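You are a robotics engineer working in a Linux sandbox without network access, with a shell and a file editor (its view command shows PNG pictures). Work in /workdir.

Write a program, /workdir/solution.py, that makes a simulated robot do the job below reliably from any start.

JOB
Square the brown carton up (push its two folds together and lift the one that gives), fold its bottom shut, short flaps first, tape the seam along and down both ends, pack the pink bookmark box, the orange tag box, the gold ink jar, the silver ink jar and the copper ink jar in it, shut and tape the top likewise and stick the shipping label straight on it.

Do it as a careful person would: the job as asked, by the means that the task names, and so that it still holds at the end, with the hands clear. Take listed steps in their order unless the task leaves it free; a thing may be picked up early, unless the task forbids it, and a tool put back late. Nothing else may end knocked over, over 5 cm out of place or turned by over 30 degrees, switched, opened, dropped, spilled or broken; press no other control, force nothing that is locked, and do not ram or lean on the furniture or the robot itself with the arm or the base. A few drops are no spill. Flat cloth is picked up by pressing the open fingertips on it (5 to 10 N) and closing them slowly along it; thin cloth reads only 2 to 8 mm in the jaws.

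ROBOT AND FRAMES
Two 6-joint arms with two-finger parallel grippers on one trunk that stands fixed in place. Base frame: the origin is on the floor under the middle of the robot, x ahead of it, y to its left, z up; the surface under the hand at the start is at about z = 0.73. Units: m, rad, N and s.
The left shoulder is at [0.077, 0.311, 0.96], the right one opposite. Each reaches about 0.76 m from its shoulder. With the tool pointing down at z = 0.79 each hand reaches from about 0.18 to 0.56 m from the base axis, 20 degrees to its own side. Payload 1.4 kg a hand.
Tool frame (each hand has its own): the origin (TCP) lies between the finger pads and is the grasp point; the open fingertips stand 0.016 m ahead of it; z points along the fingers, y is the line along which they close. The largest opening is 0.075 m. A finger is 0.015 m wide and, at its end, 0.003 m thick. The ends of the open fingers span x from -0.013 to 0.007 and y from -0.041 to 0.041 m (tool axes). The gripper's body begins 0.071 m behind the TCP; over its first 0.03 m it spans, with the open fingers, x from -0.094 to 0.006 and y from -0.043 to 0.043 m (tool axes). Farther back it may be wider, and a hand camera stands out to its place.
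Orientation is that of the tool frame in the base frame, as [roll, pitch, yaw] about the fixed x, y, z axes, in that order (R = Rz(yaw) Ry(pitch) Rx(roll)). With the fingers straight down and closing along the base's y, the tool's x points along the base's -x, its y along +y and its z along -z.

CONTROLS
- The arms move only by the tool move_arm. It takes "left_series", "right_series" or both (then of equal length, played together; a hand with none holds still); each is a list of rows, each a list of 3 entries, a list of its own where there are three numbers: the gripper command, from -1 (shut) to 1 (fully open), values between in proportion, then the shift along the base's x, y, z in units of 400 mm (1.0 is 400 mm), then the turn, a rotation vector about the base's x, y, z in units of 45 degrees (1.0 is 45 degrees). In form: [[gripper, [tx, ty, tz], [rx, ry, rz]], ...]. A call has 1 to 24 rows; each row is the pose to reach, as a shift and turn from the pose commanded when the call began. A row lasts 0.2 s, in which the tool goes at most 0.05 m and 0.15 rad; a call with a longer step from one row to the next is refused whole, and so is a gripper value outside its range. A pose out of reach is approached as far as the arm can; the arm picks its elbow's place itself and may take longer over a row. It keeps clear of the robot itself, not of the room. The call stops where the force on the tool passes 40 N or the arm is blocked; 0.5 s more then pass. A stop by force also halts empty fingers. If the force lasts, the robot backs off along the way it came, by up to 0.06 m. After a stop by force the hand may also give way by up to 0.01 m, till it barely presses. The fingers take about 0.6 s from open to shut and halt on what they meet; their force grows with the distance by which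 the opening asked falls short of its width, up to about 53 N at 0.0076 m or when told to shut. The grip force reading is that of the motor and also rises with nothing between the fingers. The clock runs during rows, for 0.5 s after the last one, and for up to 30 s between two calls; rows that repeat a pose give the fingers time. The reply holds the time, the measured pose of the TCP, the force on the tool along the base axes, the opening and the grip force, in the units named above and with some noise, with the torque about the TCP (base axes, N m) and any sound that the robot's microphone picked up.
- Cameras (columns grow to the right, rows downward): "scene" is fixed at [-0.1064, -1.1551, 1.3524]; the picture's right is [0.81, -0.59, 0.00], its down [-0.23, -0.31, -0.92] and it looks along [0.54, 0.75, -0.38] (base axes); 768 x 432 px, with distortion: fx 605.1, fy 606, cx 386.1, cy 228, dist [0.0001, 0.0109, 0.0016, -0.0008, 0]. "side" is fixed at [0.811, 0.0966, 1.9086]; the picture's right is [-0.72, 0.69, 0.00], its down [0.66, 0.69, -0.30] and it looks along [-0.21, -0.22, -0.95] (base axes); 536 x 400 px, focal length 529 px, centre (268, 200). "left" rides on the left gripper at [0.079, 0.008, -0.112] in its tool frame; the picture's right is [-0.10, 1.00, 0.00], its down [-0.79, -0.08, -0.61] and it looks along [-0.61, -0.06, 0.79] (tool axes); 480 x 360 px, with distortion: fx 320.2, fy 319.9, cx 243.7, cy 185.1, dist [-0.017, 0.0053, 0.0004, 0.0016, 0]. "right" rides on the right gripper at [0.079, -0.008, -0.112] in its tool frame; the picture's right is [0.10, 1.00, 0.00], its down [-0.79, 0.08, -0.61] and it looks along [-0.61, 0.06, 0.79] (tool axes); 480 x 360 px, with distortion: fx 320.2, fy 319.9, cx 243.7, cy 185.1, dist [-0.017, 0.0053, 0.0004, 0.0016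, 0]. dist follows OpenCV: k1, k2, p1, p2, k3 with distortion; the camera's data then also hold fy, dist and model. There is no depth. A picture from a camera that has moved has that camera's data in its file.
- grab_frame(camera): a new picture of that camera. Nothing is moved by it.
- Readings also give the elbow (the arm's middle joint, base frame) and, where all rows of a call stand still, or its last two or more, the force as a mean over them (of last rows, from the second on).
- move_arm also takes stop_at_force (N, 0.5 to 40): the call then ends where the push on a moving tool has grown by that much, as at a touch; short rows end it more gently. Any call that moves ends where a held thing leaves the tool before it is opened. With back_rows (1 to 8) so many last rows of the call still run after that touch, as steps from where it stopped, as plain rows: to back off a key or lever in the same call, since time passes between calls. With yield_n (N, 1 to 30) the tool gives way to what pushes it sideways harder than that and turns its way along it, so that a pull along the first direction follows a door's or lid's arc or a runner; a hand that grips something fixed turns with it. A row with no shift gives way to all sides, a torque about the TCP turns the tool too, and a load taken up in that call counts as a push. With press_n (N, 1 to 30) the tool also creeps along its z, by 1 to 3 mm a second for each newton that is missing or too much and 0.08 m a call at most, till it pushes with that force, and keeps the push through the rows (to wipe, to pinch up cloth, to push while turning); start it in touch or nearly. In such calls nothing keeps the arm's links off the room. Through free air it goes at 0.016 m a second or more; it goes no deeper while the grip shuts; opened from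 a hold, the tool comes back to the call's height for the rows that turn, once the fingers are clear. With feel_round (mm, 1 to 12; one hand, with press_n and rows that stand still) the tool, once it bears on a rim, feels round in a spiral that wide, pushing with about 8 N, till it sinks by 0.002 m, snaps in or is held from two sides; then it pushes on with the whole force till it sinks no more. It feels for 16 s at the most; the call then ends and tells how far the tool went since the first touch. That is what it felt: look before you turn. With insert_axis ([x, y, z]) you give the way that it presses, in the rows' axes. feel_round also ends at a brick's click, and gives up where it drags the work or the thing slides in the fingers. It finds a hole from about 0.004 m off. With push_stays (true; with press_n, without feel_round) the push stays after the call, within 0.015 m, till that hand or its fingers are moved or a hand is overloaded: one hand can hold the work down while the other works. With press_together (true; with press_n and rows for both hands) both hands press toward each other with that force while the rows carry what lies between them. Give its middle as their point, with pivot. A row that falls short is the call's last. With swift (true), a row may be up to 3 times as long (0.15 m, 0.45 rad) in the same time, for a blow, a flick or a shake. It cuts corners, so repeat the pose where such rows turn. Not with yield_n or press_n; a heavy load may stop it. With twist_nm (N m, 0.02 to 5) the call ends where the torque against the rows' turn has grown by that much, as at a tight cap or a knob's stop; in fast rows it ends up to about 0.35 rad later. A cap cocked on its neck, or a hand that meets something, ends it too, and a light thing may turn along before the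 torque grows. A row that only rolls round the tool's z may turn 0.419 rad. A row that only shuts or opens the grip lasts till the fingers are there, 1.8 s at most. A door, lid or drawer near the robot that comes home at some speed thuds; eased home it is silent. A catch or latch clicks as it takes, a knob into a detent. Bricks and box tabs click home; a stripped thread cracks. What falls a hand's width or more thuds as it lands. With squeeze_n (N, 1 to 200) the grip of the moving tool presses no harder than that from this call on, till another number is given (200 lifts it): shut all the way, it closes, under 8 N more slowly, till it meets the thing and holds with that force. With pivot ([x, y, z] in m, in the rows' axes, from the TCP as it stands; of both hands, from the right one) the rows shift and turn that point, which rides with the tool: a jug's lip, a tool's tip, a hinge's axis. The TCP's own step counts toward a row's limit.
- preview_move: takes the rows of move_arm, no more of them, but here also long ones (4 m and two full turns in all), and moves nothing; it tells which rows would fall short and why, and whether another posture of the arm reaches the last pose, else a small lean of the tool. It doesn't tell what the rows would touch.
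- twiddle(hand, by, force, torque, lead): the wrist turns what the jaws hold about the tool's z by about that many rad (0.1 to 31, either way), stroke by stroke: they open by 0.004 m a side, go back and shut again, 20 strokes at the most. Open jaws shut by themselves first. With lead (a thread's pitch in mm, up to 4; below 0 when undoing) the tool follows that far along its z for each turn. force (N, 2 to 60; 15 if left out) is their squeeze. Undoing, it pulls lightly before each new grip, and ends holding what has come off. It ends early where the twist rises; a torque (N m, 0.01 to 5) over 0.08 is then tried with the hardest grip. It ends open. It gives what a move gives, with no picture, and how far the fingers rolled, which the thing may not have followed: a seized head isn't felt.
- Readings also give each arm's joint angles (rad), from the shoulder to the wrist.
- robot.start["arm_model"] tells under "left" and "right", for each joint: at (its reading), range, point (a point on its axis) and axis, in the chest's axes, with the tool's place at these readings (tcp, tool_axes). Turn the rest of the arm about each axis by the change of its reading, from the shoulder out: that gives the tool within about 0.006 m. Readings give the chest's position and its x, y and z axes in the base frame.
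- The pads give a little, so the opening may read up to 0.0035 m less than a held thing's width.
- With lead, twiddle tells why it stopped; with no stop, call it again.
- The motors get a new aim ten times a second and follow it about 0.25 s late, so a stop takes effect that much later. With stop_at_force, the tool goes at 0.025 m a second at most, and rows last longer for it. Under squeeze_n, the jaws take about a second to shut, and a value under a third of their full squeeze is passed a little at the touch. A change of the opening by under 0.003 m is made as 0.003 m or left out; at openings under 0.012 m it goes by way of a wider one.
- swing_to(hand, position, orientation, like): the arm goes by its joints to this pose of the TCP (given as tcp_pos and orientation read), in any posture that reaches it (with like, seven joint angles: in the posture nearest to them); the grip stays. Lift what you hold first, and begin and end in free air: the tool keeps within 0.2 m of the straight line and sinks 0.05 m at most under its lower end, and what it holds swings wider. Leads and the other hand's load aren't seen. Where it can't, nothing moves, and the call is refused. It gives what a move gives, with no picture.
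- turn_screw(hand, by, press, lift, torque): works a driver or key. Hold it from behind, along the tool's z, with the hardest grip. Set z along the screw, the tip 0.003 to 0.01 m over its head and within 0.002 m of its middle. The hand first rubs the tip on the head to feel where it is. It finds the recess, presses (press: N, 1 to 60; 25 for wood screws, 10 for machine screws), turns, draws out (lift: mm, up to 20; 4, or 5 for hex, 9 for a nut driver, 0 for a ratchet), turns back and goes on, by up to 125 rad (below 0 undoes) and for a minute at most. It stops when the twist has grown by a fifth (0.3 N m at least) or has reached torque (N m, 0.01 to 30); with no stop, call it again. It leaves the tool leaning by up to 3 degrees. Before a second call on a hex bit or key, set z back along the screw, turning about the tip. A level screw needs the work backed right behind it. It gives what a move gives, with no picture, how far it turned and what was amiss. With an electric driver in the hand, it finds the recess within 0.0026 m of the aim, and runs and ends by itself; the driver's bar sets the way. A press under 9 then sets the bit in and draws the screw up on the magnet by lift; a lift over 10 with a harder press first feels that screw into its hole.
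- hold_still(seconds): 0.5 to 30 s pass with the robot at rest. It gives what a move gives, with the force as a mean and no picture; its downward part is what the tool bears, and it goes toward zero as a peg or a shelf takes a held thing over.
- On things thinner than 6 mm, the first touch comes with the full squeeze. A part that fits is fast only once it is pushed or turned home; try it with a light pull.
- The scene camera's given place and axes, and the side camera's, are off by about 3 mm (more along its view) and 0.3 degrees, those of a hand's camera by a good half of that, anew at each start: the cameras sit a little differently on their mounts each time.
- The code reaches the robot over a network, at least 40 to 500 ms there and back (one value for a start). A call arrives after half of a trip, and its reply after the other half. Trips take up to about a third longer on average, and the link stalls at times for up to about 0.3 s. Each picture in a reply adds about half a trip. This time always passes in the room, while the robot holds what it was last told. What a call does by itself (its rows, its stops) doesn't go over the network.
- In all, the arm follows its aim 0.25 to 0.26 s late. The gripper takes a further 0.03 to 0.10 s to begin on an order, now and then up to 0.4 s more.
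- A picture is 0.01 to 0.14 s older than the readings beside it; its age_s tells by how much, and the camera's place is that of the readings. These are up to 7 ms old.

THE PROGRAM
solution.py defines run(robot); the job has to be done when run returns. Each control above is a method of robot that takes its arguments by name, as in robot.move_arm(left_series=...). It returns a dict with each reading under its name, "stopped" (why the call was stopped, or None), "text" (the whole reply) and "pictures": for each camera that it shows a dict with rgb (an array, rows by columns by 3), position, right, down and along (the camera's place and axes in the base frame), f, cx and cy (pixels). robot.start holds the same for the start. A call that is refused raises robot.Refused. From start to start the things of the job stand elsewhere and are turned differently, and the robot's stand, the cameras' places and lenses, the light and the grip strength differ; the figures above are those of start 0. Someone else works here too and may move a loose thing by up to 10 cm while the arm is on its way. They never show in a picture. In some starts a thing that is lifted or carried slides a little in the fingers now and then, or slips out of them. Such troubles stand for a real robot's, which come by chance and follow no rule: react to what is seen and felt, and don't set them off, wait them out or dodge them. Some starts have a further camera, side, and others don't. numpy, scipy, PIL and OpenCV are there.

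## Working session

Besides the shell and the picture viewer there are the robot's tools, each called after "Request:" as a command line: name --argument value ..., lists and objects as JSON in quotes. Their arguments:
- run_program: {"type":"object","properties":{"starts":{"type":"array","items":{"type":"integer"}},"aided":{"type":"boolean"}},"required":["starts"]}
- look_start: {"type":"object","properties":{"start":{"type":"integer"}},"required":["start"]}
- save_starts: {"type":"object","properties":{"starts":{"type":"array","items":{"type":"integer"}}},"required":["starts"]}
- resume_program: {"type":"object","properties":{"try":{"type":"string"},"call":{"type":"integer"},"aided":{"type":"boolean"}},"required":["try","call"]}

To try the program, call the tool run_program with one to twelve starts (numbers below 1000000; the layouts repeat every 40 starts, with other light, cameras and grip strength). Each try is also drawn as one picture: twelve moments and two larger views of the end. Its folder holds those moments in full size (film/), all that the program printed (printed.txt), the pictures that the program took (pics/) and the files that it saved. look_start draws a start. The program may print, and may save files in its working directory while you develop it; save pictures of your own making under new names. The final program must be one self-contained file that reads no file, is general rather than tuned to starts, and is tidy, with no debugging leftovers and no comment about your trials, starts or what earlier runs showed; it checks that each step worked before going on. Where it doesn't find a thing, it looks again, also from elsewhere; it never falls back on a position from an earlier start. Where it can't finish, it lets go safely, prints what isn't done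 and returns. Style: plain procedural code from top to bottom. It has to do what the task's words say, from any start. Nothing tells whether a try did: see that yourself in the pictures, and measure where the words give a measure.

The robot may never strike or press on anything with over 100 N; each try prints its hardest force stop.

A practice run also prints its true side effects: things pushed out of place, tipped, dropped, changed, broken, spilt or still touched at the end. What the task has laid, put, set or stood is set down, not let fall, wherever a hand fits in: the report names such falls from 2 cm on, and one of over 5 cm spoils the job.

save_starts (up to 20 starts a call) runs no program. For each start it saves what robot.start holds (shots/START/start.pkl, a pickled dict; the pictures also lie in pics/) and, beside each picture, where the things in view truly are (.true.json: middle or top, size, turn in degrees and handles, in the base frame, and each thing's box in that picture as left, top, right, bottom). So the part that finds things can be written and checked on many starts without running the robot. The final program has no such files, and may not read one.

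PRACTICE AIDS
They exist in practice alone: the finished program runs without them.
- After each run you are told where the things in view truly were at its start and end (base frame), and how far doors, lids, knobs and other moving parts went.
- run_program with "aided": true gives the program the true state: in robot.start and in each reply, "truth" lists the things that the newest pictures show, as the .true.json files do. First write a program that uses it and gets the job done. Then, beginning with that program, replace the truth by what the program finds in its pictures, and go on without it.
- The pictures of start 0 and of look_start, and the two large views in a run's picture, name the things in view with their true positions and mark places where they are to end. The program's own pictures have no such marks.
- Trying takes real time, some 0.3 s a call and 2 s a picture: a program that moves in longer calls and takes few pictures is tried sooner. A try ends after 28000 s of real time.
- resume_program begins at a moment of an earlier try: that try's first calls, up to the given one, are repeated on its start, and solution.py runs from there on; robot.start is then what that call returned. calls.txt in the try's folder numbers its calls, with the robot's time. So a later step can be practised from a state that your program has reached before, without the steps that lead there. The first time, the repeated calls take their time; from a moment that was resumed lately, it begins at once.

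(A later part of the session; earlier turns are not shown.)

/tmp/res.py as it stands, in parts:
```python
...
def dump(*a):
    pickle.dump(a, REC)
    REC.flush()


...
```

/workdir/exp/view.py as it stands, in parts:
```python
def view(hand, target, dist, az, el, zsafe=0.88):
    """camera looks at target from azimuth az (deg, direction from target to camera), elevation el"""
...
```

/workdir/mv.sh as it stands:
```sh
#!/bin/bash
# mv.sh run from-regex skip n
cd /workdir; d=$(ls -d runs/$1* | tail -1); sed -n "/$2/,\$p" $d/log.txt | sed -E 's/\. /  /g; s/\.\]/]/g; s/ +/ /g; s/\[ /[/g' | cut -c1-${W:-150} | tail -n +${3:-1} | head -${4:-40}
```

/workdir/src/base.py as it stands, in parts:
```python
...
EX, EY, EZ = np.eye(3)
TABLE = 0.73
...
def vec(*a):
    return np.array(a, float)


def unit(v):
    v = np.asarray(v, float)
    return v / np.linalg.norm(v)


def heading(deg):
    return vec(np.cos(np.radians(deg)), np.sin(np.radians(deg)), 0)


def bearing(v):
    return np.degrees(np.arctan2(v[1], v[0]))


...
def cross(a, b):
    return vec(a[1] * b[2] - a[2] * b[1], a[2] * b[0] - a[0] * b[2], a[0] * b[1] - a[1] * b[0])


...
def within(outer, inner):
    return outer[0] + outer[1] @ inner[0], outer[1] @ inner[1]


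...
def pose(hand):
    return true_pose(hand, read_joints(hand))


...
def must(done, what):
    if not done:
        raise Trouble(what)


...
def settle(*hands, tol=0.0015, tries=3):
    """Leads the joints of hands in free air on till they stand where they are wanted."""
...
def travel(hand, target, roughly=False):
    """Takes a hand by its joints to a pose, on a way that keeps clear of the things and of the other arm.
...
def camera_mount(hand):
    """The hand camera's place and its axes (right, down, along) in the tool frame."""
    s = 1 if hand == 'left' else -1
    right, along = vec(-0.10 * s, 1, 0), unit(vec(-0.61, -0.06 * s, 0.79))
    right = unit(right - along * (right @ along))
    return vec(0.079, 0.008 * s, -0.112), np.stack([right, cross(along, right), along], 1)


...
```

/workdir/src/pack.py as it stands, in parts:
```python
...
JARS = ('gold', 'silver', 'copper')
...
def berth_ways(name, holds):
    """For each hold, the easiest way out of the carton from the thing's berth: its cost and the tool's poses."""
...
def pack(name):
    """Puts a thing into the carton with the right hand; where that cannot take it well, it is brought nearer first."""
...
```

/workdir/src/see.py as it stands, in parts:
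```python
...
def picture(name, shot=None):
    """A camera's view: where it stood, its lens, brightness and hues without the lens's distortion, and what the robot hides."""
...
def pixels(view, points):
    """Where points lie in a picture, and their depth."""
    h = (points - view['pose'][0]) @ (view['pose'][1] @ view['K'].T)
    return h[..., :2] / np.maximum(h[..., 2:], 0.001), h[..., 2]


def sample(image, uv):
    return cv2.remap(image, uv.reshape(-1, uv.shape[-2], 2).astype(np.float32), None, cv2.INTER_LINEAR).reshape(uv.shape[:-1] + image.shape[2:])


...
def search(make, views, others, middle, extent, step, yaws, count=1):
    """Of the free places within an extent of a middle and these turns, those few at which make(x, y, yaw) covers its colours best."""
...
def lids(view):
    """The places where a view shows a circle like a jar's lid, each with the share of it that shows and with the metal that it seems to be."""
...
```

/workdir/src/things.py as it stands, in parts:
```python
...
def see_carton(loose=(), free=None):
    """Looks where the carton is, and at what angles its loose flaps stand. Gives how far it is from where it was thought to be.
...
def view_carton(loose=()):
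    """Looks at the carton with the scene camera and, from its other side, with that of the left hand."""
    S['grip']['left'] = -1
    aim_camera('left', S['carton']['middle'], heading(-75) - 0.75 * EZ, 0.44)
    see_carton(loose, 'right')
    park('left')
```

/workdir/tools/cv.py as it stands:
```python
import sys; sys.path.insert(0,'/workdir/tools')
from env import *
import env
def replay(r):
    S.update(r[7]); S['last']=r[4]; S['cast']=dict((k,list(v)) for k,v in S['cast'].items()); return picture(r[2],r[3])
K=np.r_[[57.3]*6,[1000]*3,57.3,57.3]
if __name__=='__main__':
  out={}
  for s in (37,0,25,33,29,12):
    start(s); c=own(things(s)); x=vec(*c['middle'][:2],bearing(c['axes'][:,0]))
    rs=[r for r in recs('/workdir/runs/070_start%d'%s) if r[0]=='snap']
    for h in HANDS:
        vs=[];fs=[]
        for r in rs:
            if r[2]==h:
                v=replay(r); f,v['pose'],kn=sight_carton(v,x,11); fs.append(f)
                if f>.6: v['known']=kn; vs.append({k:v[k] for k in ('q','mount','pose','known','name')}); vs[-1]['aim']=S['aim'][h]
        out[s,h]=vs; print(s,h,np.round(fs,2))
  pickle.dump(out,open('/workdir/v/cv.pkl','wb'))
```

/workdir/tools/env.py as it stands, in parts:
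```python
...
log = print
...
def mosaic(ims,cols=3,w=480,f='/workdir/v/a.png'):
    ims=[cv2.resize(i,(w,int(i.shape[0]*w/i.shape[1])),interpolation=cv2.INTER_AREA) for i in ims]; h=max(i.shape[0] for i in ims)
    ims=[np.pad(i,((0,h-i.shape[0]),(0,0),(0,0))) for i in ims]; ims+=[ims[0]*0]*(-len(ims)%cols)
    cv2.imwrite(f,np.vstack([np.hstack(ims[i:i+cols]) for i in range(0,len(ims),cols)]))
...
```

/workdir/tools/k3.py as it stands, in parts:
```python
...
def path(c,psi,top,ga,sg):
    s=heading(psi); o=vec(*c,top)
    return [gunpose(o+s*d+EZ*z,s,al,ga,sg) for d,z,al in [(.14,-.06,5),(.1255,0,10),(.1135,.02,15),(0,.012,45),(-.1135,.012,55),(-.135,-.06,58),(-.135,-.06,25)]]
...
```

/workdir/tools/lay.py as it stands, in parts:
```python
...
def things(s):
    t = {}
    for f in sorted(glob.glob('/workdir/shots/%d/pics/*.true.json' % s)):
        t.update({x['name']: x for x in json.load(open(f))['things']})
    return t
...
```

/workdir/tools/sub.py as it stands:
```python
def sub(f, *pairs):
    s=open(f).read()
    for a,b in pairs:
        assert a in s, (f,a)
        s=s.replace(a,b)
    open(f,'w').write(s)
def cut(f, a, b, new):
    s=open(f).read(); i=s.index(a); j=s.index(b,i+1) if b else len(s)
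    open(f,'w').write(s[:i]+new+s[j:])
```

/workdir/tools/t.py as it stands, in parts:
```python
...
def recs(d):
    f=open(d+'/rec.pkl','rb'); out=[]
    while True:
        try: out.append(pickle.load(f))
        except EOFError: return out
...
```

```bash
cd /workdir; cat src/pack.py
```

```text
# ---------------------------------------------------------------- packing

SIZES = {'pink': vec(0.16, 0.056, 0.024), 'orange': vec(0.11, 0.055, 0.032),
         'gold': vec(0.039, 0.039, 0.04), 'silver': vec(0.039, 0.039, 0.04), 'copper': vec(0.039, 0.039, 0.04)}
JARS = ('gold', 'silver', 'copper')
# Where each thing goes: along the seam, across it and above the floor. The near end stays free for its flap to be creased.
BERTHS = {'pink': vec(0.02, 0.039, 0), 'orange': vec(0.05, -0.026, 0),
          'gold': vec(0.078, 0.033, 0.024), 'silver': vec(0.034, 0.033, 0.024), 'copper': vec(0.066, -0.026, 0.032)}
FLOOR = TABLE + 2 * CARD


def item_holds(name, leans, rolls=(0,), offsets=(0,)):
    """Tool poses on a thing, in its own frame; the hand leans toward its camera, which is on the thing's -x side."""
    depth = SIZES[name][2] / 2 - (0.016 if name == 'pink' else 0.019)
    holds = [tip_at(vec(offset, 0, depth + 0.02 * abs(np.sin(np.radians(roll)))), rot(EX, roll) @ rot(EY, -lean) @ frame(-EZ, -EX))
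             for lean in leans for roll in rolls for offset in offsets]
    return np.array([h[0] for h in holds]), np.array([h[1] for h in holds])


def spins(name):
    """The turns about the upright that leave a thing as it is."""
    return np.array([rot(EZ, a) for a in range(0, 360, 15 if name in JARS else 180)])


def lift_costs(hand, name, place, axes, holds):
    """For each hold and each spin, the tool's pose on a thing that stands at a place, and what speaks against it."""
    A = axes @ spins(name)
    p, R = place + np.einsum('sij,hj->hsi', A, holds[0]), A[None] @ holds[1][:, None]
    flat, opening = (p.reshape(-1, 3), R.reshape(-1, 3, 3)), min(SIZES[name][1] + 0.022, 0.075)
    off = 0.06 * EZ + 0.008 * unit((place - shoulder(hand)) * vec(1, 1, 0))
    cost = sum(pose_costs(hand, flat[0] + by, flat[1], obstacles(name)[1:], None, opening) for by in (0.003 * EZ, off))
    cost = cost + 300 * np.maximum(TABLE + 0.035 - (flat[0] + flat[1] @ vec(0.079, 0, -0.115))[:, 2], 0)
    return p, R, cost.reshape(p.shape[:2])


def shaft(c):
    """The open carton's walls and flaps as thick blocks, with the axes along and across its seam."""
    along = seam(c, 1)[1]
    A, high = np.stack([along, cross(EZ, along), EZ], 1), (TALL + FLAP) / 2
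    middle = c['middle'] * vec(1, 1, 0) + (TABLE + high) * EZ
    return A, [box(middle + side * (half + 0.1) * A[:, i], A, np.r_[np.roll([0.1, 0.3], i), high]) for i, half in enumerate((LONG / 2, WIDE / 2)) for side in (-1, 1)]


def berth_ways(name, holds):
    """For each hold, the easiest way out of the carton from the thing's berth: its cost and the tool's poses."""
    c = S['carton']
    A, walls = shaft(c)
    size, best = SIZES[name], [(np.inf, None)] * len(holds[0])
    foot = c['middle'] * vec(1, 1, 0) + FLOOR * EZ + A @ BERTHS[name]
    shape, packed = hand_shape('right', size[1] + 0.004)[16:], [S['things'][n][0] for n in SIZES if n != name and n in S['things']]
    rises = np.linspace(0, FLOOR + TALL + FLAP + 0.008 - foot[2], 12)
    for roll, yaw in [(roll * np.sign(BERTHS[name][1]), yaw) for roll in (5, 10, 15, 20, 25) for yaw in ((-8, 0, 8) if name in JARS else (0,))]:
        B = A @ rot(EX, roll) @ rot(EZ, yaw)
        middle = foot + (np.abs(B[2]) @ size / 2) * EZ - np.sin(np.radians(roll)) * size[2] / 2 * A[:, 1]
        for slant, lean in ((0, 0), (0.3, 0), (0, 12)):
            turn = np.array([rot(cross(foot - shoulder('right'), EZ), np.interp(rise, [0.075, 0.18], [0, lean])) @ B for rise in rises])
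            R = turn[:, None] @ holds[1]
            p = middle + holds[0] @ turn.swapaxes(1, 2) + rises[:, None, None] * (EZ * (1 - slant) + slant * R[0, :, :, 2] / R[0, :, 2:, 2])
            q = joints('right', p, R)
            middles, radii, _ = arm_balls('right', q, shape)
            clear = (np.minimum(gaps(middles, walls + obstacles('carton', *SIZES)), gaps(middles, packed + walls[:1]) + 0.012) - radii).min((0, 2))
            cost = (np.maximum(0.016 - clear, 0) / 0.004) ** 2 + (np.maximum(0.2 - slack(q).min(0), 0) / 0.1) ** 2 + (roll / 25) ** 2 + lean / 50
            cost[slack(q).min(0) < 0.04] = np.inf
            best = [min(old, (cost[i], list(zip(p[:, i], R[:, i]))), key=lambda b: b[0]) for i, old in enumerate(best)]
    return best


def packing_holds(name):
    return item_holds(name, range(-6, 49, 3)) if name in JARS else item_holds(name, range(0, 41, 4), offsets=(-0.015, 0, 0.015))


def surface(place, axes, size):
    """The height of what a thing would stand on there, or None if it is not all on the table or all in the tray."""
    feet = place + np.array([[x, y, 0] for x in (-0.5, 0, 0.5) for y in (-0.5, 0.5)]) * size @ axes.T
    middle, tray, half = S['things']['tray'][0]
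    inside = (half[:2] - np.abs((feet - middle) @ tray)[:, :2]).min(1)
    if inside.min() > 0.016:
        return TABLE + 0.004
    if inside.max() < -0.01 and feet[:, 0].min() > S['edge'] + 0.008:
        return TABLE


def relay_plan(hand, name, goodness):
    """Where a hand had best put a thing for the right one to pack it: cost, the tool's poses at both places, and the thing's new place and turn."""
    place, axes, half = S['things'][name][0]
    if name in JARS:
        holds = item_holds(name, range(0, 55, 9))
    else:
        holds = item_holds(name, range(-30, 51, 10), (-14, -7, 0, 7, 14) if name == 'orange' else (-6, 0, 6), (0,) if name == 'orange' else (-0.025, 0, 0.025))
    p, R, take = lift_costs(hand, name, place, axes, holds)
    take += (4 * (holds[1][:, 2, 1] / 0.24) ** 2 + 30 * np.abs((holds[0] + holds[1] @ TIP)[:, 0]))[:, None]
    if take.min() > 40:
        return np.inf, hand, None, None, None
    others, spots = [b for n, boxes in S['things'].items() if n not in (name, 'tray') for b in boxes], []
    for x in np.arange(0.27, 0.56, 0.02):
        for y in np.arange(-0.12, 0.16, 0.02):
            for yaw in (0,) if name in JARS else range(-30, 91, 15):
                A = rot(EZ, yaw)
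                z = surface(vec(x, y, 0), A, 2 * half)
                if z and gaps(vec(x, y, z + half[2]) + np.linspace(-1, 1, 5)[:, None] * (half[0] - half[1]) * A[:, 0], others).min() > half[1] + 0.018:
                    reach = [np.linalg.norm((vec(x, y, 0) - shoulder(h))[:2]) for h in HANDS]
                    spots.append((max((reach[0] - 0.03) * (hand == 'left'), reach[1], 0.4) + 0.0003 * abs(yaw - 20), vec(x, y, z + half[2]), A))
    best, spots = (np.inf, hand, None, None, None), sorted(spots, key=lambda s: s[0])
    for _, spot, A in spots[:60:5 if name in JARS else 2]:
        p2, R2, put = lift_costs(hand, name, spot, A, holds)
        i = (take.min(1) + put.min(1)).argmin()
        cost = take[i].min() + put[i].min() + (lift_costs('right', name, spot, A, packing_holds(name))[2].min(1) + goodness).min()
        if cost < best[0]:
            best = cost, hand, (p[i, take[i].argmin()], R[i, take[i].argmin()]), (p2[i, put[i].argmin()], R2[i, put[i].argmin()]), vec(*spot[:2], bearing(A[:, 0]))
    return best


def pick(hand, name, at):
    """Takes a thing up with the tool at this pose."""
    open_to(hand, min(SIZES[name][1] + 0.022, 0.075))
    travel(hand, shifted(at, 0.05 * EZ))
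    settle(hand, tries=2)
    off = recheck(name, hand)
    must(off, 'the %s was moved' % TITLES[name])
    at, (place, axes, half) = within(off, at), S['things'][name][0]
    go(hand, shifted(at, 0.022 * EZ), step=0.015, rest=0)
    go(hand, at, step=0.006)
    settle(hand, tries=1)
    must(abs(grip(hand, 0, rows=5, squeeze_n=25) - SIZES[name][1] + 0.001) < 0.005, 'the fingers missed the %s' % TITLES[name])
    del S['things'][name]
    line = place + np.linspace(-1, 1, 5)[:, None] * (half[0] - half[1]) * axes[:, 0]
    S['held'][hand] = np.c_[(line - at[0]) @ at[1], np.full(5, half[2])]
    S['load'][hand], S['taken'][hand] = vec(0, 0, 0.016, 0.8), (name, at)
    must(withdraw(hand, 0.06 * EZ, 0.015), 'the %s slipped from the fingers' % TITLES[name])


def release(hand, name, at, opening):
    S['load'][hand] = np.zeros(4)
    go(hand, shifted(at, -0.002 * EZ), step=0.004)
    must(width(hand) > SIZES[name][1] - 0.01, 'the %s slipped from the fingers' % TITLES[name])
    grip(hand, SIZES[name][1] + opening)
    let_off(hand)


def pack(name):
    """Puts a thing into the carton with the right hand; where that cannot take it well, it is brought nearer first."""
    if name not in S['things']:
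        seek(name, [picture(camera) for camera in S['fixed']])
    view_carton()
    holds = packing_holds(name)
    ways = berth_ways(name, holds)
    goodness = np.array([w[0] for w in ways])
    p, R, cost = lift_costs('right', name, *S['things'][name][0][:2], holds)
    if (cost.min(1) + goodness).min() > goodness.min() + 1.5:
        total, hand, take, put, spot = min((relay_plan(hand, name, goodness) for hand in HANDS), key=lambda relay: relay[0])
        log('relay', hand[0] + name, 'cost %.1f' % (total - goodness.min()), spot)
        if total < (cost.min(1) + goodness).min() + 2:
            park('right')
            pick(hand, name, take)
            travel(hand, shifted(put, 0.05 * EZ))
            go(hand, shifted(put, 0.012 * EZ), step=0.015)
            settle(hand, tries=1)
            release(hand, name, put, 0.02)
            withdraw(hand, 0.052 * EZ, 0.02)
            note(name, spot)
            park('left')
            p, R, cost = lift_costs('right', name, *S['things'][name][0][:2], holds)
    i, j = np.unravel_index((cost + goodness[:, None]).argmin(), cost.shape)
    way = ways[i][1]
    log('pack', name, 'cost %.1f %.1f' % (cost[i, j], goodness[i]))
    if cost[i, j] + goodness[i] > 60:
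        del S['things'][name]
        raise Trouble('the %s is out of reach' % TITLES[name])
    pick('right', name, (p[i, j], R[i, j]))
    travel('right', way[-1])
    settle('right', tries=2)
    go('right', *way[-2:5:-1], step=0.015)
    settle('right', tries=1)
    go('right', *way[5:0:-1], step=0.012)
    release('right', name, way[0], 0.009)
    go('right', *way[1:], step=0.012)
    S['packed'].append(name)
    A = shaft(S['carton'])[0]
    note(name, vec(*(S['carton']['middle'] + A @ BERTHS[name])[:2], bearing(A[:, 0])), FLOOR - TABLE + BERTHS[name][2])
    t = truth().get(NAMES[name])
    log('packed', name, t and ((1000 * (t['centre'] - S['carton']['middle']) @ A).round(0), t['centre'][2], t['tilt'], wrap(t['yaw'] - bearing(A[:, 0]), 180)))
```

```bash
cd /workdir; grep -n "out of reach" runs/109_start2*/log.txt | cut -c1-210 | sed 's/runs.109_//; s/approached as far as the arm can//'; grep -B6 -A6 "out of reach" runs/109_start278/log.txt | sed -E 's/\. /  /g; s/\.\]/]/g; s/ +/ /g; s/\[ /[/g' | cut -c1-120 | head -30; sed -n '/^def lids/,/^def /p;/^def find_jar/,/^def /p' src/see.py src/things.py
```

```text
start273/log.txt:519:     ! right hand out of reach, : row 5 (row 5: the arm would meet the robot's body; short by 0.004 m and 0.0 rad)
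start273/log.txt:613:     ! right hand out of reach, : row 5 (row 5: joint 4 at its end (1 is at the shoulder); short by 0.006 m and 0.017 rad)
start273/log.txt:911:     ! right hand out of reach, : row 1 (row 1: the arm can't take that pose from this posture; short by 0.0 m and 0.052 rad)
start278/log.txt:992:     ! right hand out of reach, : row 1 (row 1: the arm can't take that pose from this posture; short by 0.0 m and 0.052 rad)
 #649 r [517 -232 948] e [0 -1 -0] F [-4 -1 -2] w37.8/26 
 #650 r [516 -232 874] e [-1 -1 -1] F [0 -1 1] w37.8/26 
 #651 r [518 -231 874] e [1 -0 -1] F [2 -1 -0] w37.8/26 
 #652 r [516 -230 818] e [-0 0 17] F [-2 -2 14] w37.8/26 
 #653 r [519 -230 817] e [2 1 32] F [-6 -2 18] w37.8/26 
 #654 r [520 -231 820] e [3 -1 35] F [1 0 0] w47.8/0 
 ! right hand out of reach, approached as far as the arm can: row 1 (row 1: the arm can't take that pose from this postu
 #655 r [508 -233 905] e [-9 -2 -44] F [1 -0 -2] w47.8/0 
packed silver (array([-27., 27., -2]), 0.781, 90, -47.486899221798666)
MARK packing the silver ink jar 656
STEP packing the copper ink jar 656 1299.6
aim left 0.0 [0.23 -0.77 -0.59] 0.44
travel left 0.027 [0.068 0.057]
def lids(view):
    """The places where a view shows a circle like a jar's lid, each with the share of it that shows and with the metal that it seems to be."""
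    if 'lids' not in view:
        grid = np.stack(np.broadcast_arrays(*np.ix_(np.arange(0.16, 0.84, 0.0015), np.arange(-0.8, 0.45, 0.0015)), TABLE + 0.0425), -1)
        uv, view['lids'] = pixels(view, grid)[0], []
        look, hues = sample(view['look'], uv), cv2.blur(sample(view['hues'], uv), (13, 13)) - colour_cast(view)[:2]
        # Squared as complex numbers, the slopes of an edge are the same whichever of its sides is the brighter.
        slope = np.square(np.gradient(look, axis=0) + 1j * np.gradient(look, axis=1)).sum(-1)
        slope *= cv2.erode(sample(view['free'], uv), np.ones((3, 3))) / (np.abs(slope) + (0.02 * look[..., 0] + 0.7) ** 2)
        at = 0.0015 * (np.arange(-15, 16)[:, None] + 1j * np.arange(-15, 16))
        ring = np.exp(-((np.abs(at) - 0.0187) / 0.0015) ** 2)
        ring = ring / ring.sum() * np.exp(2j * np.angle(at))
        share = cv2.filter2D(slope.real, -1, ring.real) + cv2.filter2D(slope.imag, -1, ring.imag)
        for i, j in np.argwhere((share > 0.4) & (share == cv2.dilate(share, np.ones((21, 21))))):
            a, b = hues[i, j]
            view['lids'].append((grid[i, j], share[i, j], 'silver' if a + b < 0.12 else 'gold' if b > 1.7 * a else 'copper'))
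    return view['lids']


# ---------------------------------------------------------------- how the things look

TITLES = {'flat': 'flat carton', 'tray': 'tray', 'gun': 'tape gun', 'label': 'shipping label', 'pink': 'pink bookmark box', 'orange': 'orange tag box',
          'gold': 'gold ink jar', 'silver': 'silver ink jar', 'copper': 'copper ink jar'}
# For each thing the step and the turns with which it is sought, and the share of its outline that must be found.
SEARCH = {'flat': (0.012, np.arange(0, 180, 8), 0.55), 'tray': (0.012, np.arange(0, 180, 8), 0.3), 'gun': (0.01, np.arange(0, 360, 8), 0.4),
          'label': (0.01, np.arange(-60, 61, 10), 0.45), 'pink': (0.008, np.arange(0, 180, 8), 0.45), 'orange': (0.008, np.arange(0, 180, 10), 0.45)}


def part(at, middle, half, colour, form=CUBE):
def find_jar(name, views, middle, extent):
    """The likeliest lid within an extent of a middle, and how sure that is.
    In a glare all metals look alike, so the metal counts for less where no other jar is in question or more views are of no help."""
    others, best = known(name), (vec(*middle[:2], 0), 0)
    lenient = all(jar in S['things'] for jar in JARS if jar != name) or extent[0] < 0.05 or len(views) > 9
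    for view in views:
        for at, share, metal in lids(view):
            if np.all(np.abs(at[:2] - middle[:2]) < extent) and gaps(at - 0.03 * EZ, others) > 0.012 and in_sight(view, at[None], others)[0]:
                sureness = share / 0.66 * (1 if metal == name else 0.82 if lenient else 0.6)
                best = max(best, (vec(*at[:2], 0), sureness if close_up(view, at[None]) else sureness / 1.6), key=lambda fit: fit[1])
    log('  jar', name, best[0], 'sure %.2f' % best[1], error(name, best[0]))
    return best


def fit_thing(name, x, views):
```

```bash
cd /workdir/tools; cat > je2.py <<'E'
"""je2.py RUNS: errors of jar fits from the hovering hand, along and across the view, and the radius seen"""
from cv import *
import glob,os,re
np.set_printoptions(precision=1,suppress=True,linewidth=200,legacy='1.25')
for d in [d for a in sys.argv[1:] for d in sorted(glob.glob('/workdir/runs/'+a))]:
    L=open(d+'/log.txt').read().split('\n'); out=[]
    rs={r[1]:r for r in recs(d) if r[0]=='snap'}
    for i,l in enumerate(L):
        m=re.match(r'  jar (\w+) \[ *(\S+) +(\S+) .*ERR (\S+) (\S+)',l)
        k=re.match(r'  #(\d+) ',L[i-1])
        if m and k and int(k[1])+1 in rs and int(k[1])>300:
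            r=rs[int(k[1])+1]; v=replay(r); x=vec(float(m[2]),float(m[3]),0); e=vec(float(m[4]),float(m[5]),0)
            cam=within(pose(r[2]),camera_mount(r[2]))[0]; a=unit((x-cam)*vec(1,1,0)); el=np.degrees(np.arctan2(cam[2]-.7725,np.linalg.norm((x-cam)[:2])))
            w=[re.search(r'w([\d.]+)/',t)[1] for t in L[i+1:i+5] if re.search(r'w([\d.]+)/',t)][-1:]
            out.append('%s%s %.0f/%.0f@%.0f%s'%(r[2][0],m[1][0],e@a,e@cross(EZ,a),el,'' if w and abs(float(w[0])-38)<3 else '!'))
    print(os.path.basename(d)[-3:],' '.join(out))
E
python3 je2.py '109_*' '103_*'
```

```text
269 
270 
271 lg 4/0@25! lg -2/-3@76! rg -8/-3@26 ls 3/-5@25! ls -0/2@66! rs -4/-1@48 lc 9/-6@23! lc 0/0@63! rc -7/0@31
272 rg -4/0@25! lg -8/-5@79! ls -3/-4@58 rs -10/-5@49 rc -1/-6@33!
273 
274 rg -3/10@27! rs -7/-1@49 rc -7/0@34
275 lg 7/-5@45 rg 2/2@27 ls 5/-6@40 rs 1/4@47 rc 6/1@32
276 lg 3/-8@32 rg -4/0@27 ls 3/-7@30 rs 1/-4@50 rc 9/-5@26
277 lg -6/-7@49 rg -13/3@28! ls -4/-5@49 rs -10/6@49 rc -4/1@33
278 lg -3/3@31 rg -11/3@27! rg -13/4@25! rg -9/4@24! rg -8/3@23! lg -6/4@75! ls -3/4@32 rs -1/1@48 rc 7/-4@23
279 rg -33/-124@26 ls -5/-2@41 rs -4/-1@46 lc -3/396@48! lc -275/-22@64! lc 63/272@83! rc 61/273@32!
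283 lg -4/4@50 rg 11/5@25 ls -3/5@49 rs 10/1@47! rc 13/2@32
255 
256 
257 
258 
259 
260 
261 
262 
264 
265 
267 
268 
```

```bash
cd /workdir/tools; sed -n '/^def picture/,/^def likeness/p' ../src/see.py; cat > je3.py <<'E'
"""collects hover pictures of jars"""
from cv import *
import glob,os,re
out=[]
for d in [d for a in sys.argv[1:] for d in sorted(glob.glob('/workdir/runs/'+a))]:
    L=open(d+'/log.txt').read().split('\n')
    rs={r[1]:r for r in recs(d) if r[0]=='snap'}
    for i,l in enumerate(L):
        m=re.match(r'  (?:jar|fit) (gold|silver|copper) \[ *(\S+) +(\S+) .*ERR (\S+) (\S+)',l)
        k=re.match(r'  #(\d+) ',L[i-1])
        if m and k and int(k[1])+1 in rs and int(k[1])>300:
            r=rs[int(k[1])+1]; x=vec(float(m[2]),float(m[3]),0); e=vec(float(m[4]),float(m[5]),0)/1000
            if np.linalg.norm(e)<0.025: out.append((os.path.basename(d),m[1],r,x-e))
pickle.dump(out,open('/workdir/v/hover.pkl','wb')); print(len(out))
E
python3 je3.py '109_*' '103_*' '098_*'
```

```text
def picture(name, shot=None):
    """A camera's view: where it stood, its lens, brightness and hues without the lens's distortion, and what the robot hides."""
    shot = shot or grab(name)
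    K = np.array([[shot['f'], 0, shot['cx'] - 0.5], [0, shot.get('fy', shot['f']), shot['cy'] - 0.5], [0, 0, 1]])
    rgba = cv2.undistort(np.dstack([shot['rgb'], np.ones(shot['rgb'].shape[:2])]).astype(np.float32), K, np.array(shot.get('dist', np.zeros(5)), float))
    sharp, soft = [cv2.GaussianBlur(rgba[..., :3], (0, 0), blur) + 10 for blur in (0.6, 1.0)]
    view = dict(name=name, K=K, look=np.dstack([sharp.mean(2), 3 * (soft[..., 0] - soft[..., 1]), 2 * (soft[..., 1] - soft[..., 2])]),
                hues=np.log(soft[..., :2] / soft[..., 1:]), glare=ramp(soft[..., 0], 240, 258), free=(rgba[..., 3] > 0.99).astype(np.uint8), arms=np.zeros((0, 4)), likeness={})
    view['pose'] = vec(*shot['position']), Rotation.from_matrix(np.array([shot[k] for k in ('right', 'down', 'along')]).T).as_matrix()
    if name in HANDS:
        p, R = read_pose(name)
        view.update(q=read_joints(name), mount=(R.T @ (view['pose'][0] - p), R.T @ view['pose'][1]))
        view['pose'] = within(pose(name), view['mount'])
        fingers = hand_shape(name, width(name))[:64, :3]
        for side in (0, 1):
            ends = np.vstack([fingers[side::2], fingers[side::2] * vec(1, 0, 1) + (side - 0.5) * width(name) * EY])
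            cv2.fillConvexPoly(view['free'], cv2.convexHull(pixels(dict(view, pose=view['mount']), ends)[0].astype(np.int32)), 0)
        view['free'][int(K[1, 2] + 0.32 * K[1, 1]):] = 0
    else:
        view['pose'] = nudged(view['pose'], S['nudge'].get(name, np.zeros(6)))
        uv, depth = pixels(view, PLINTH)
        cv2.fillConvexPoly(view['free'], cv2.convexHull(uv[depth > 0.1].astype(np.int32)), 0)
    view['free'] = cv2.erode(view['free'], np.ones((11, 11), np.uint8), borderValue=0)
    for hand in HANDS:
        middles, radii, _ = arm_balls(hand, read_joints(hand), hand_shape(hand, width(hand)))
        upper = np.vstack([np.linspace(middles[-1], shoulder(hand), 5)[1:], shoulder(hand) - 0.06 * EZ])
        balls = np.vstack([np.c_[middles, np.maximum(radii, 0.012) + 0.004], np.c_[upper, np.full(5, 0.05)]])
        view['arms'] = np.vstack([view['arms'], balls[-15 - len(S['held'][hand]):-15] if hand == name else balls])
    return view


def pixels(view, points):
    """Where points lie in a picture, and their depth."""
    h = (points - view['pose'][0]) @ (view['pose'][1] @ view['K'].T)
    return h[..., :2] / np.maximum(h[..., 2:], 0.001), h[..., 2]


def sample(image, uv):
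    return cv2.remap(image, uv.reshape(-1, uv.shape[-2], 2).astype(np.float32), None, cv2.INTER_LINEAR).reshape(uv.shape[:-1] + image.shape[2:])


def colour_cast(view):
    """The table's hue in a view's camera, and how much warmer the carton is."""
    return np.median(S['cast'].get(view['name'], [(-0.04, 0.07, 0.22)]), 0)


def likeness(view, colour):
112
```

```bash
cd /workdir/tools; cat > je4.py <<'E'
from cv import *
np.set_printoptions(precision=2,suppress=True,linewidth=200,legacy='1.25')
data=pickle.load(open('/workdir/v/hover.pkl','rb')); ims=[]
for run,name,r,t in data[int(sys.argv[1])::int(sys.argv[2])][:18]:
    v=replay(r); c=vec(t[0],t[1],TABLE+.0425); uv=pixels(v,c[None])[0][0]
    im=cv2.undistort(r[3]['rgb'][...,::-1].copy(),v['K'],np.array(r[3]['dist']))
    M=np.array([[2.5,0,130-2.5*uv[0]],[0,2.5,110-2.5*uv[1]]]); im=cv2.warpAffine(im,M,(260,260),flags=cv2.INTER_CUBIC)
    cv2.putText(im,'%s %s %s'%(run[-3:],r[2][0],name),(3,14),0,.5,(0,255,255),1); ims.append(im)
mosaic(ims,6,260)
E
python3 je4.py 0 6
```

```text
(no output)
```

View /workdir/v/a.png

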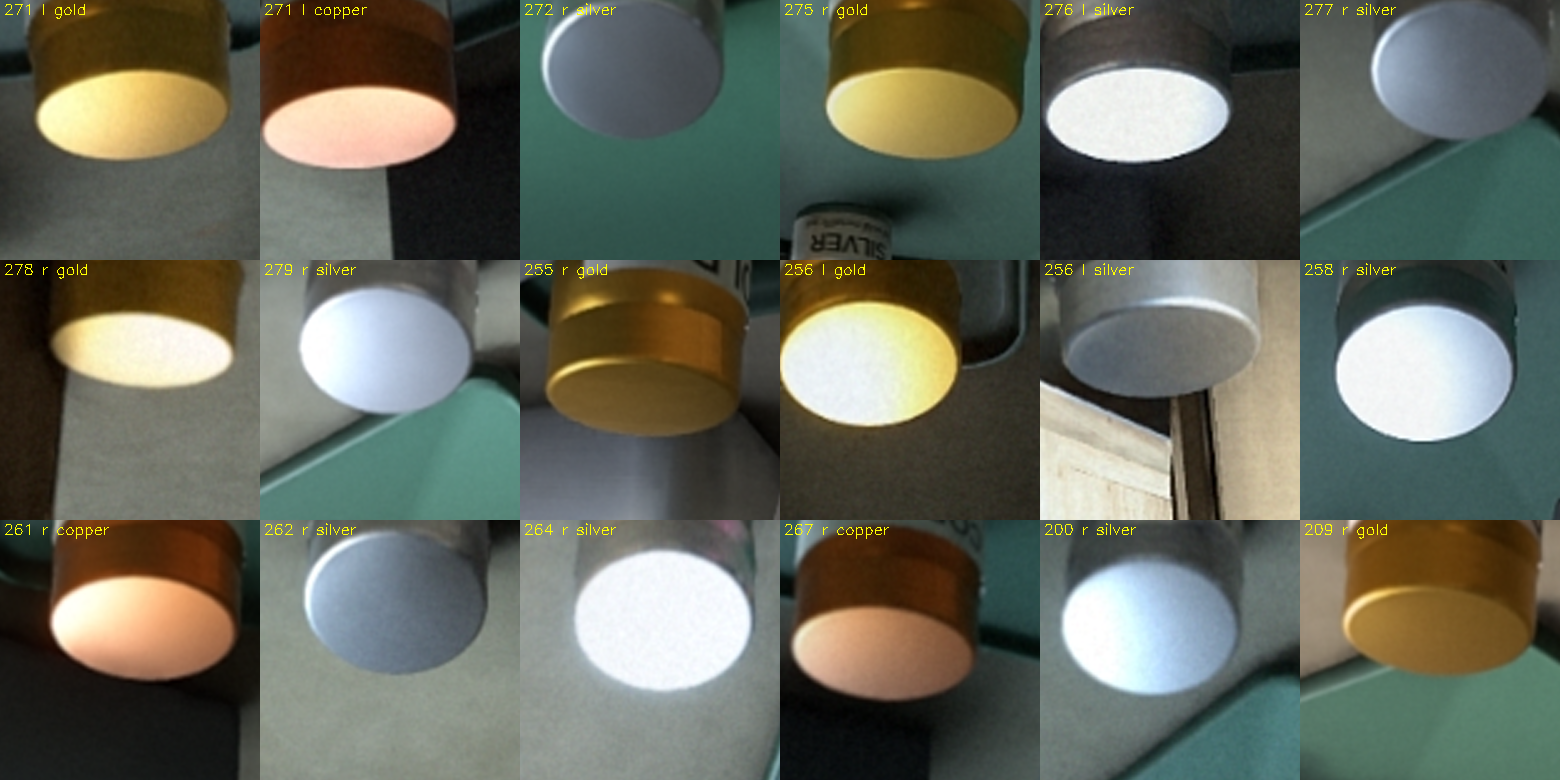

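```bash
cd /workdir/tools; cat > je5.py <<'E'
from cv import *
np.set_printoptions(precision=2,suppress=True,linewidth=200,legacy='1.25')
def ranged(view, at):
    """A lid's place, its distance being told by its size in the picture."""
    rays, radii = np.array([heading(a) for a in range(0, 360, 6)]), np.arange(0.0155, 0.0222, 0.0001)
    slope = np.linalg.norm(np.gradient(sample(view['look'], pixels(view, at + radii[:, None, None] * rays)[0]), axis=0), axis=-1)
    slope = cv2.GaussianBlur(slope, (1, 9), 0)
    found = radii[slope.argmax(0)]
    w = np.abs(rays @ cross(EZ, unit((at-view['pose'][0])*vec(1,1,0))))**2*0.8+0.2
    x = least_squares(lambda x: w*(rays[:, :2] @ x[:2] + x[2] - found), vec(0, 0, 0.0187), loss='cauchy', f_scale=0.0003).x
    return at+vec(x[0],x[1],0), x[2]
data=pickle.load(open('/workdir/v/hover.pkl','rb')); rows=[]
for run,name,r,t in data:
    v=replay(r); L=[l for l in lids(v) if np.linalg.norm((l[0]-t)[:2])<.025]
    if not L: continue
    at=max(L,key=lambda l:l[1])[0]; at,rad=ranged(v,at); cam=v['pose'][0]; a=unit((at-cam)*vec(1,1,0)); el=np.degrees(np.arctan2(cam[2]-at[2],np.linalg.norm((at-cam)[:2])))
    rows.append((int(run[-3:]),r[2]=='right',JARS.index(name),el,1000*(at-t)@a,1000*(at-t)@cross(EZ,a),1000*rad,1000*(at-cam)@a,1000*(cam-at)[2]))
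rows=np.array(rows); np.save('/workdir/v/rows.npy',rows)
for lo,hi in ((0,30),(30,40),(40,55),(55,90)):
    m=rows[(rows[:,3]>=lo)&(rows[:,3]<hi)]; print(lo,hi,len(m),'along',m[:,4].mean().round(1),m[:,4].std().round(1),'across',m[:,5].mean().round(1),m[:,5].std().round(1),'rad',np.median(m[:,6]).round(2),m[:,6].std().round(2),'corr',np.corrcoef(m[:,4],m[:,6])[0,1].round(2))
    for R0 in (18.4,18.7,19):
        for g in (.5,1): e=m[:,4]+g*m[:,7]*(R0/m[:,6]-1); print('    R',R0,'gain',g,e.mean().round(1),e.std().round(1))
print(rows[rows[:,0]==278]); print(rows[rows[:,0]==283]); print(rows[rows[:,0]==277])
E
python3 je5.py
```

```text
0 30 35 along -0.6 8.1 across -0.3 3.7 rad 18.34 0.98 corr 0.82
    R 18.4 gain 0.5 -0.4 5.3
    R 18.4 gain 1 -0.2 4.8
    R 18.7 gain 0.5 0.8 5.3
    R 18.7 gain 1 2.2 4.8
    R 19 gain 0.5 2.0 5.3
    R 19 gain 1 4.6 4.9
30 40 17 along 0.9 6.1 across -0.2 3.5 rad 18.32 0.66 corr 0.75
    R 18.4 gain 0.5 1.0 4.5
    R 18.4 gain 1 1.2 4.1
    R 18.7 gain 0.5 2.2 4.5
    R 18.7 gain 1 3.5 4.1
    R 19 gain 0.5 3.3 4.5
    R 19 gain 1 5.8 4.1
40 55 48 along -1.8 4.1 across -1.7 3.8 rad 18.13 0.37 corr 0.03
    R 18.4 gain 0.5 -0.9 4.2
    R 18.4 gain 1 0.0 4.7
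    R 18.7 gain 0.5 0.1 4.2
    R 18.7 gain 1 1.9 4.7
    R 19 gain 0.5 1.0 4.3
    R 19 gain 1 3.8 4.7
55 90 12 along -1.2 3.2 across -1.1 2.8 rad 18.28 0.25 corr -0.4
    R 18.4 gain 0.5 -0.9 3.4
    R 18.4 gain 1 -0.5 3.6
    R 18.7 gain 0.5 -0.2 3.4
    R 18.7 gain 1 0.8 3.8
    R 19 gain 0.5 0.5 3.5
    R 19 gain 1 2.2 4.0
[[278.     0.     0.    31.3   -3.93   3.95  17.55 140.99  85.71]
 [278.     1.     0.    26.75 -11.38   3.44  16.93 139.51  70.3 ]
 [278.     1.     0.    25.16 -13.79   3.13  16.9  154.97  72.8 ]
 [278.     1.     0.    23.99  -9.94   4.54  17.24 157.46  70.07]
 [278.     1.     0.    23.13  -8.51   1.99  17.05 146.05  62.39]
 [278.     0.     0.    74.44  -5.37   3.87  18.3   85.4  306.72]
 [278.     0.     1.    31.67  -3.54   4.7   17.6  138.35  85.36]
 [278.     1.     1.    48.59  -1.36   0.89  17.5  112.96 128.09]
 [278.     1.     2.    23.32   7.38  -3.05  19.23 152.44  65.7 ]]
[[283.     0.     0.    49.69  -3.5    3.39  17.52 111.38 131.28]
 [283.     1.     0.    25.76   9.66   4.13  18.48 150.43  72.61]
 [283.     0.     1.    48.85  -3.12   5.64  17.7  112.99 129.31]
 [283.     1.     1.    46.96   9.34   1.18  18.31 118.13 126.5 ]
 [283.     1.     2.    32.23  13.55   4.02  19.55 146.46  92.33]]
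[[277.     0.     0.    49.51  -5.5   -6.91  18.21 111.57 130.68]
 [277.     1.     0.    28.05 -13.72   3.74  18.01 135.14  72.01]
 [277.     0.     1.    49.    -4.27  -6.04  18.2  113.36 130.42]
 [277.     1.     1.    48.95  -9.56   6.45  18.22 111.13 127.63]
 [277.     1.     2.    32.96  -5.08   2.25  18.75 142.11  92.16]]
```

```bash
cd /workdir; grep -n "def close_up" -A4 src/*.py; cat > /tmp/e.py <<'E'
exec(open('tools/sub.py').read())
sub('src/see.py',("""    return view['lids']
""","""    return view['lids']


def ranged(view, at):
    \"\"\"The place of a lid that is seen from close by and at a slant, where its size tells its distance better than its height does.\"\"\"
    sight = at - view['pose'][0]
    if np.linalg.norm(sight) > 0.22:
        return at
    rays, radii = np.array([heading(a) for a in range(0, 360, 6)]), np.arange(0.0155, 0.0222, 0.0001)
    slope = np.linalg.norm(np.gradient(sample(view['look'], pixels(view, at + radii[:, None, None] * rays)[0]), axis=0), axis=-1)
    rim, weight = radii[cv2.GaussianBlur(slope, (1, 9), 0).argmax(0)], 1 - 0.8 * (rays @ heading(bearing(sight))) ** 2
    x, y, radius = least_squares(lambda x: weight * (rays[:, :2] @ x[:2] + x[2] - rim), vec(0, 0, 0.0183), loss='cauchy', f_scale=0.0003).x
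    return at + vec(x, y, 0) + sight * np.clip(0.0183 / radius - 1, -0.1, 0.1) * (1 - unit(sight)[2] ** 2)
"""))
sub('src/things.py',("""best = max(best, (vec(*at[:2], 0), sureness""","""best = max(best, (vec(*ranged(view, at)[:2], 0), sureness"""))
sub('src/pack.py',("""    travel('right', way[-1])
    settle('right', tries=2)
""","""    travel('right', way[-1])
    if see_carton() > 0.012:
        view_carton()
        way = berth_ways(name, (holds[0][i:i + 1], holds[1][i:i + 1]))[0][1]
        must(way, 'the carton was moved')
        travel('right', way[-1])
    settle('right', tries=2)
"""))
E
python3 /tmp/e.py; ./mv.sh 109_start278 'STEP packing the gold ink jar 583' 1 60 | cut -c1-170 | sed -n '14,48p'; grep -h "^packed" runs/109_start*/log.txt | sed -E 's/array//; s/\. ?,/,/g; s/ +/ /g; s/(\.[0-9])[0-9]{5,}/\1/' | sort | cut -c8- | awk '{printf "%s; ", $0} END {print ""}'
```

```text
src/things.py:72:def close_up(view, points):
src/things.py-73-    return view['name'] in HANDS and worth(view, points) > 250 and view['pose'][1][2, 2] < -0.15
src/things.py-74-
src/things.py-75-
src/things.py-76-def find_jar(name, views, middle, extent):
 jar gold [0.4075 -0.0545 0 ] sure 0.68 ERR -6 6 0
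 jar gold [0.4075 -0.0545 0 ] sure 0.68 ERR -6 6 0
travel right 0.002 [0.015 0.068]
 #594 r [358 -439 989] e [-1 1 -1] F [-2 1 -2] w61.0/0 
aim left 0.4 [-0.02 -0.24 -0.97] 0.34
travel left 0.015 [0.068 0.045]
 #595 l [436 103 955] e [37 118 18] F [-4 3 -2] w0.0/40 
 #596 l [399 -13 936] e [1 2 -1] F [-2 3 -1] w0.0/40 
 jar gold [0.418 -0.0545 0 ] sure 1.49 ERR 4 6 0
travel left 0.017 [0.045 0.068]
 #598 l [417 292 979] e [32 -66 -11] F [3 -1 1] w0.0/41 
 #599 l [385 356 990] e [0 -2 -0] F [3 0 1] w0.0/42 
travel right 0.003 [0.068 0.015]
 #600 r [407 -56 799] e [-0 -3 -2] F [-2 -2 1] w61.0/0 
 #601 r [406 -52 801] e [-1 1 0] F [-2 -3 -0] w61.0/0 
 #602 r [417 -54 776] e [-1 1 3] F [-2 0 1] w61.0/0 
 #603 r [418 -53 753] e [-0 1 2] F [-1 1 2] w61.0/0 
 #604 r [419 -54 751] e [1 0 0] F [-3 -2 2] w61.0/0 
 #605 r [419 -56 751] e [1 -1 -0] F [-1 -3 2] w37.8/26 
 #606 r [418 -59 806] e [0 -5 -5] F [-1 -0 -3] w37.8/26 
travel right 0.001 [0.006 0.032]
 #607 r [524 -246 943] e [-2 -5 -4] F [-3 -1 -3] w37.8/27 
 #608 r [525 -241 945] e [-1 0 -2] F [-3 -1 -1] w37.8/26 
 #609 r [527 -242 946] e [1 -1 -1] F [-3 -0 -2] w37.8/27 
 #610 r [525 -238 879] e [-1 3 5] F [-2 -1 5] w37.8/26 
 #611 r [525 -236 878] e [-1 5 5] F [-3 -2 12] w37.8/27 
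 #612 r [534 -221 881] e [8 20 81] F [-2 -2 8] w37.8/26 stopped in row 10 (right hand): the force on the tool passed its limit
 #613 r [534 -216 878] e [8 25 95] F [-2 -1 8] w37.8/27 stopped in row 17 (right hand): the force on the tool passed its limit
 #614 r [534 -214 879] e [0 2 1] F [0 -1 4] w47.8/0 
 ! heard: thud
 #615 r [533 -211 875] e [7 30 -71] F [-2 -1 9] w47.8/0 stopped in row 8 (right hand): the force on the tool passed its limit 
packed gold (array([76., 39., -2]), 0.781, 0, 60.564509330741515)
MARK packing the gold ink jar 616
STEP packing the silver ink jar 616 1218.7
aim left 0.0 [0.23 -0.77 -0.59] 0.44
copper (([ 55, -24, 6.]), 0.789, 0, 52.1); copper (([ 56, -23, 6.]), 0.789, 0, 56.0); copper (([ 59, -25, 6.]), 0.789, 0, 52.8); copper (([ 61, -23, 6.]), 0.789, 0, 87.3); copper (([ 65, -22, 6.]), 0.789, 0, 81.9); copper (([ 65, -26, 6.]), 0.789, 0, 56.2); copper (([ 66, -22, 7.]), 0.79, 0, 68.2); copper (([ 70, -21, 6.]), 0.789, 0, 83.5); copper (([75, 29, -2.]), 0.781, 0, 82.5); gold (([-179, 339, -29.]), 0.754, 0, -46.2); gold (([70, 26, -2.]), 0.781, 0, -64.9); gold (([70, 31, -2.]), 0.781, 0, 89.0); gold (([75, 36, -2.]), 0.781, 0, 30.2); gold (([76, 39, -2.]), 0.781, 0, 60.5); gold (([79, 33, -2.]), 0.781, 0, 25.0); gold (([79, 33, -2.]), 0.781, 0, 40.5); gold (([83, 36, -2.]), 0.781, 0, 71.4); gold (([85, 35, -1.]), 0.782, 0, 9.2); orange (([ 42, -30, -30.]), 0.753, 3, 0.0); orange (([ 43, -25, -30.]), 0.753, 0, -0.6); orange (([ 46, -23, -30.]), 0.753, 0, 1.8); orange (([ 49, -25, -30.]), 0.753, 0, -0.7); orange (([ 50, -24, -30.]), 0.753, 0, -0.2); orange (([ 52, -21, -29.]), 0.754, 0, -0.2); orange (([ 52, -22, -30.]), 0.753, 0, 0.4); orange (([ 52, -22, -30.]), 0.753, 0, 0.5); orange (([ 52, -29, -30.]), 0.753, 0, 0.8); pink (([ 16, 31, -34.]),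 0.749, 0, -0.0); pink (([ 17, 34, -34.]), 0.749, 0, 0.5); pink (([ 17, 39, -34.]), 0.749, 0, -0.2); pink (([ 17, 40, -34.]), 0.749, 0, -0.0); pink (([ 18, 35, -34.]), 0.749, 0, -0.6); pink (([ 19, 39, -34.]), 0.749, 0, 0.3); pink (([ 20, 40, -34.]), 0.749, 0, -0.2); pink (([ 22, 30, -34.]), 0.749, 0, 0.4); pink (([ 24, 38, -34.]), 0.749, 0, -0.2); silver (([-27, 27, -2.]), 0.781, 90, -47.4); silver (([29, 32, -2.]), 0.781, 0, 28.0); silver (([31, 27, -2.]), 0.781, 0, 80.1); silver (([32, 30, -2.]), 0.781, 0, 18.8); silver (([32, 33, -2.]), 0.781, 0, 83.0); silver (([33, 33, -2.]), 0.781, 0, 73.1); silver (([34, 34, -2.]), 0.781, 0, -37.2); silver (([42, 32, -2.]), 0.781, 0, -5.4); silver (([43, 32, -1.]), 0.782, 0, -9.7); 
```

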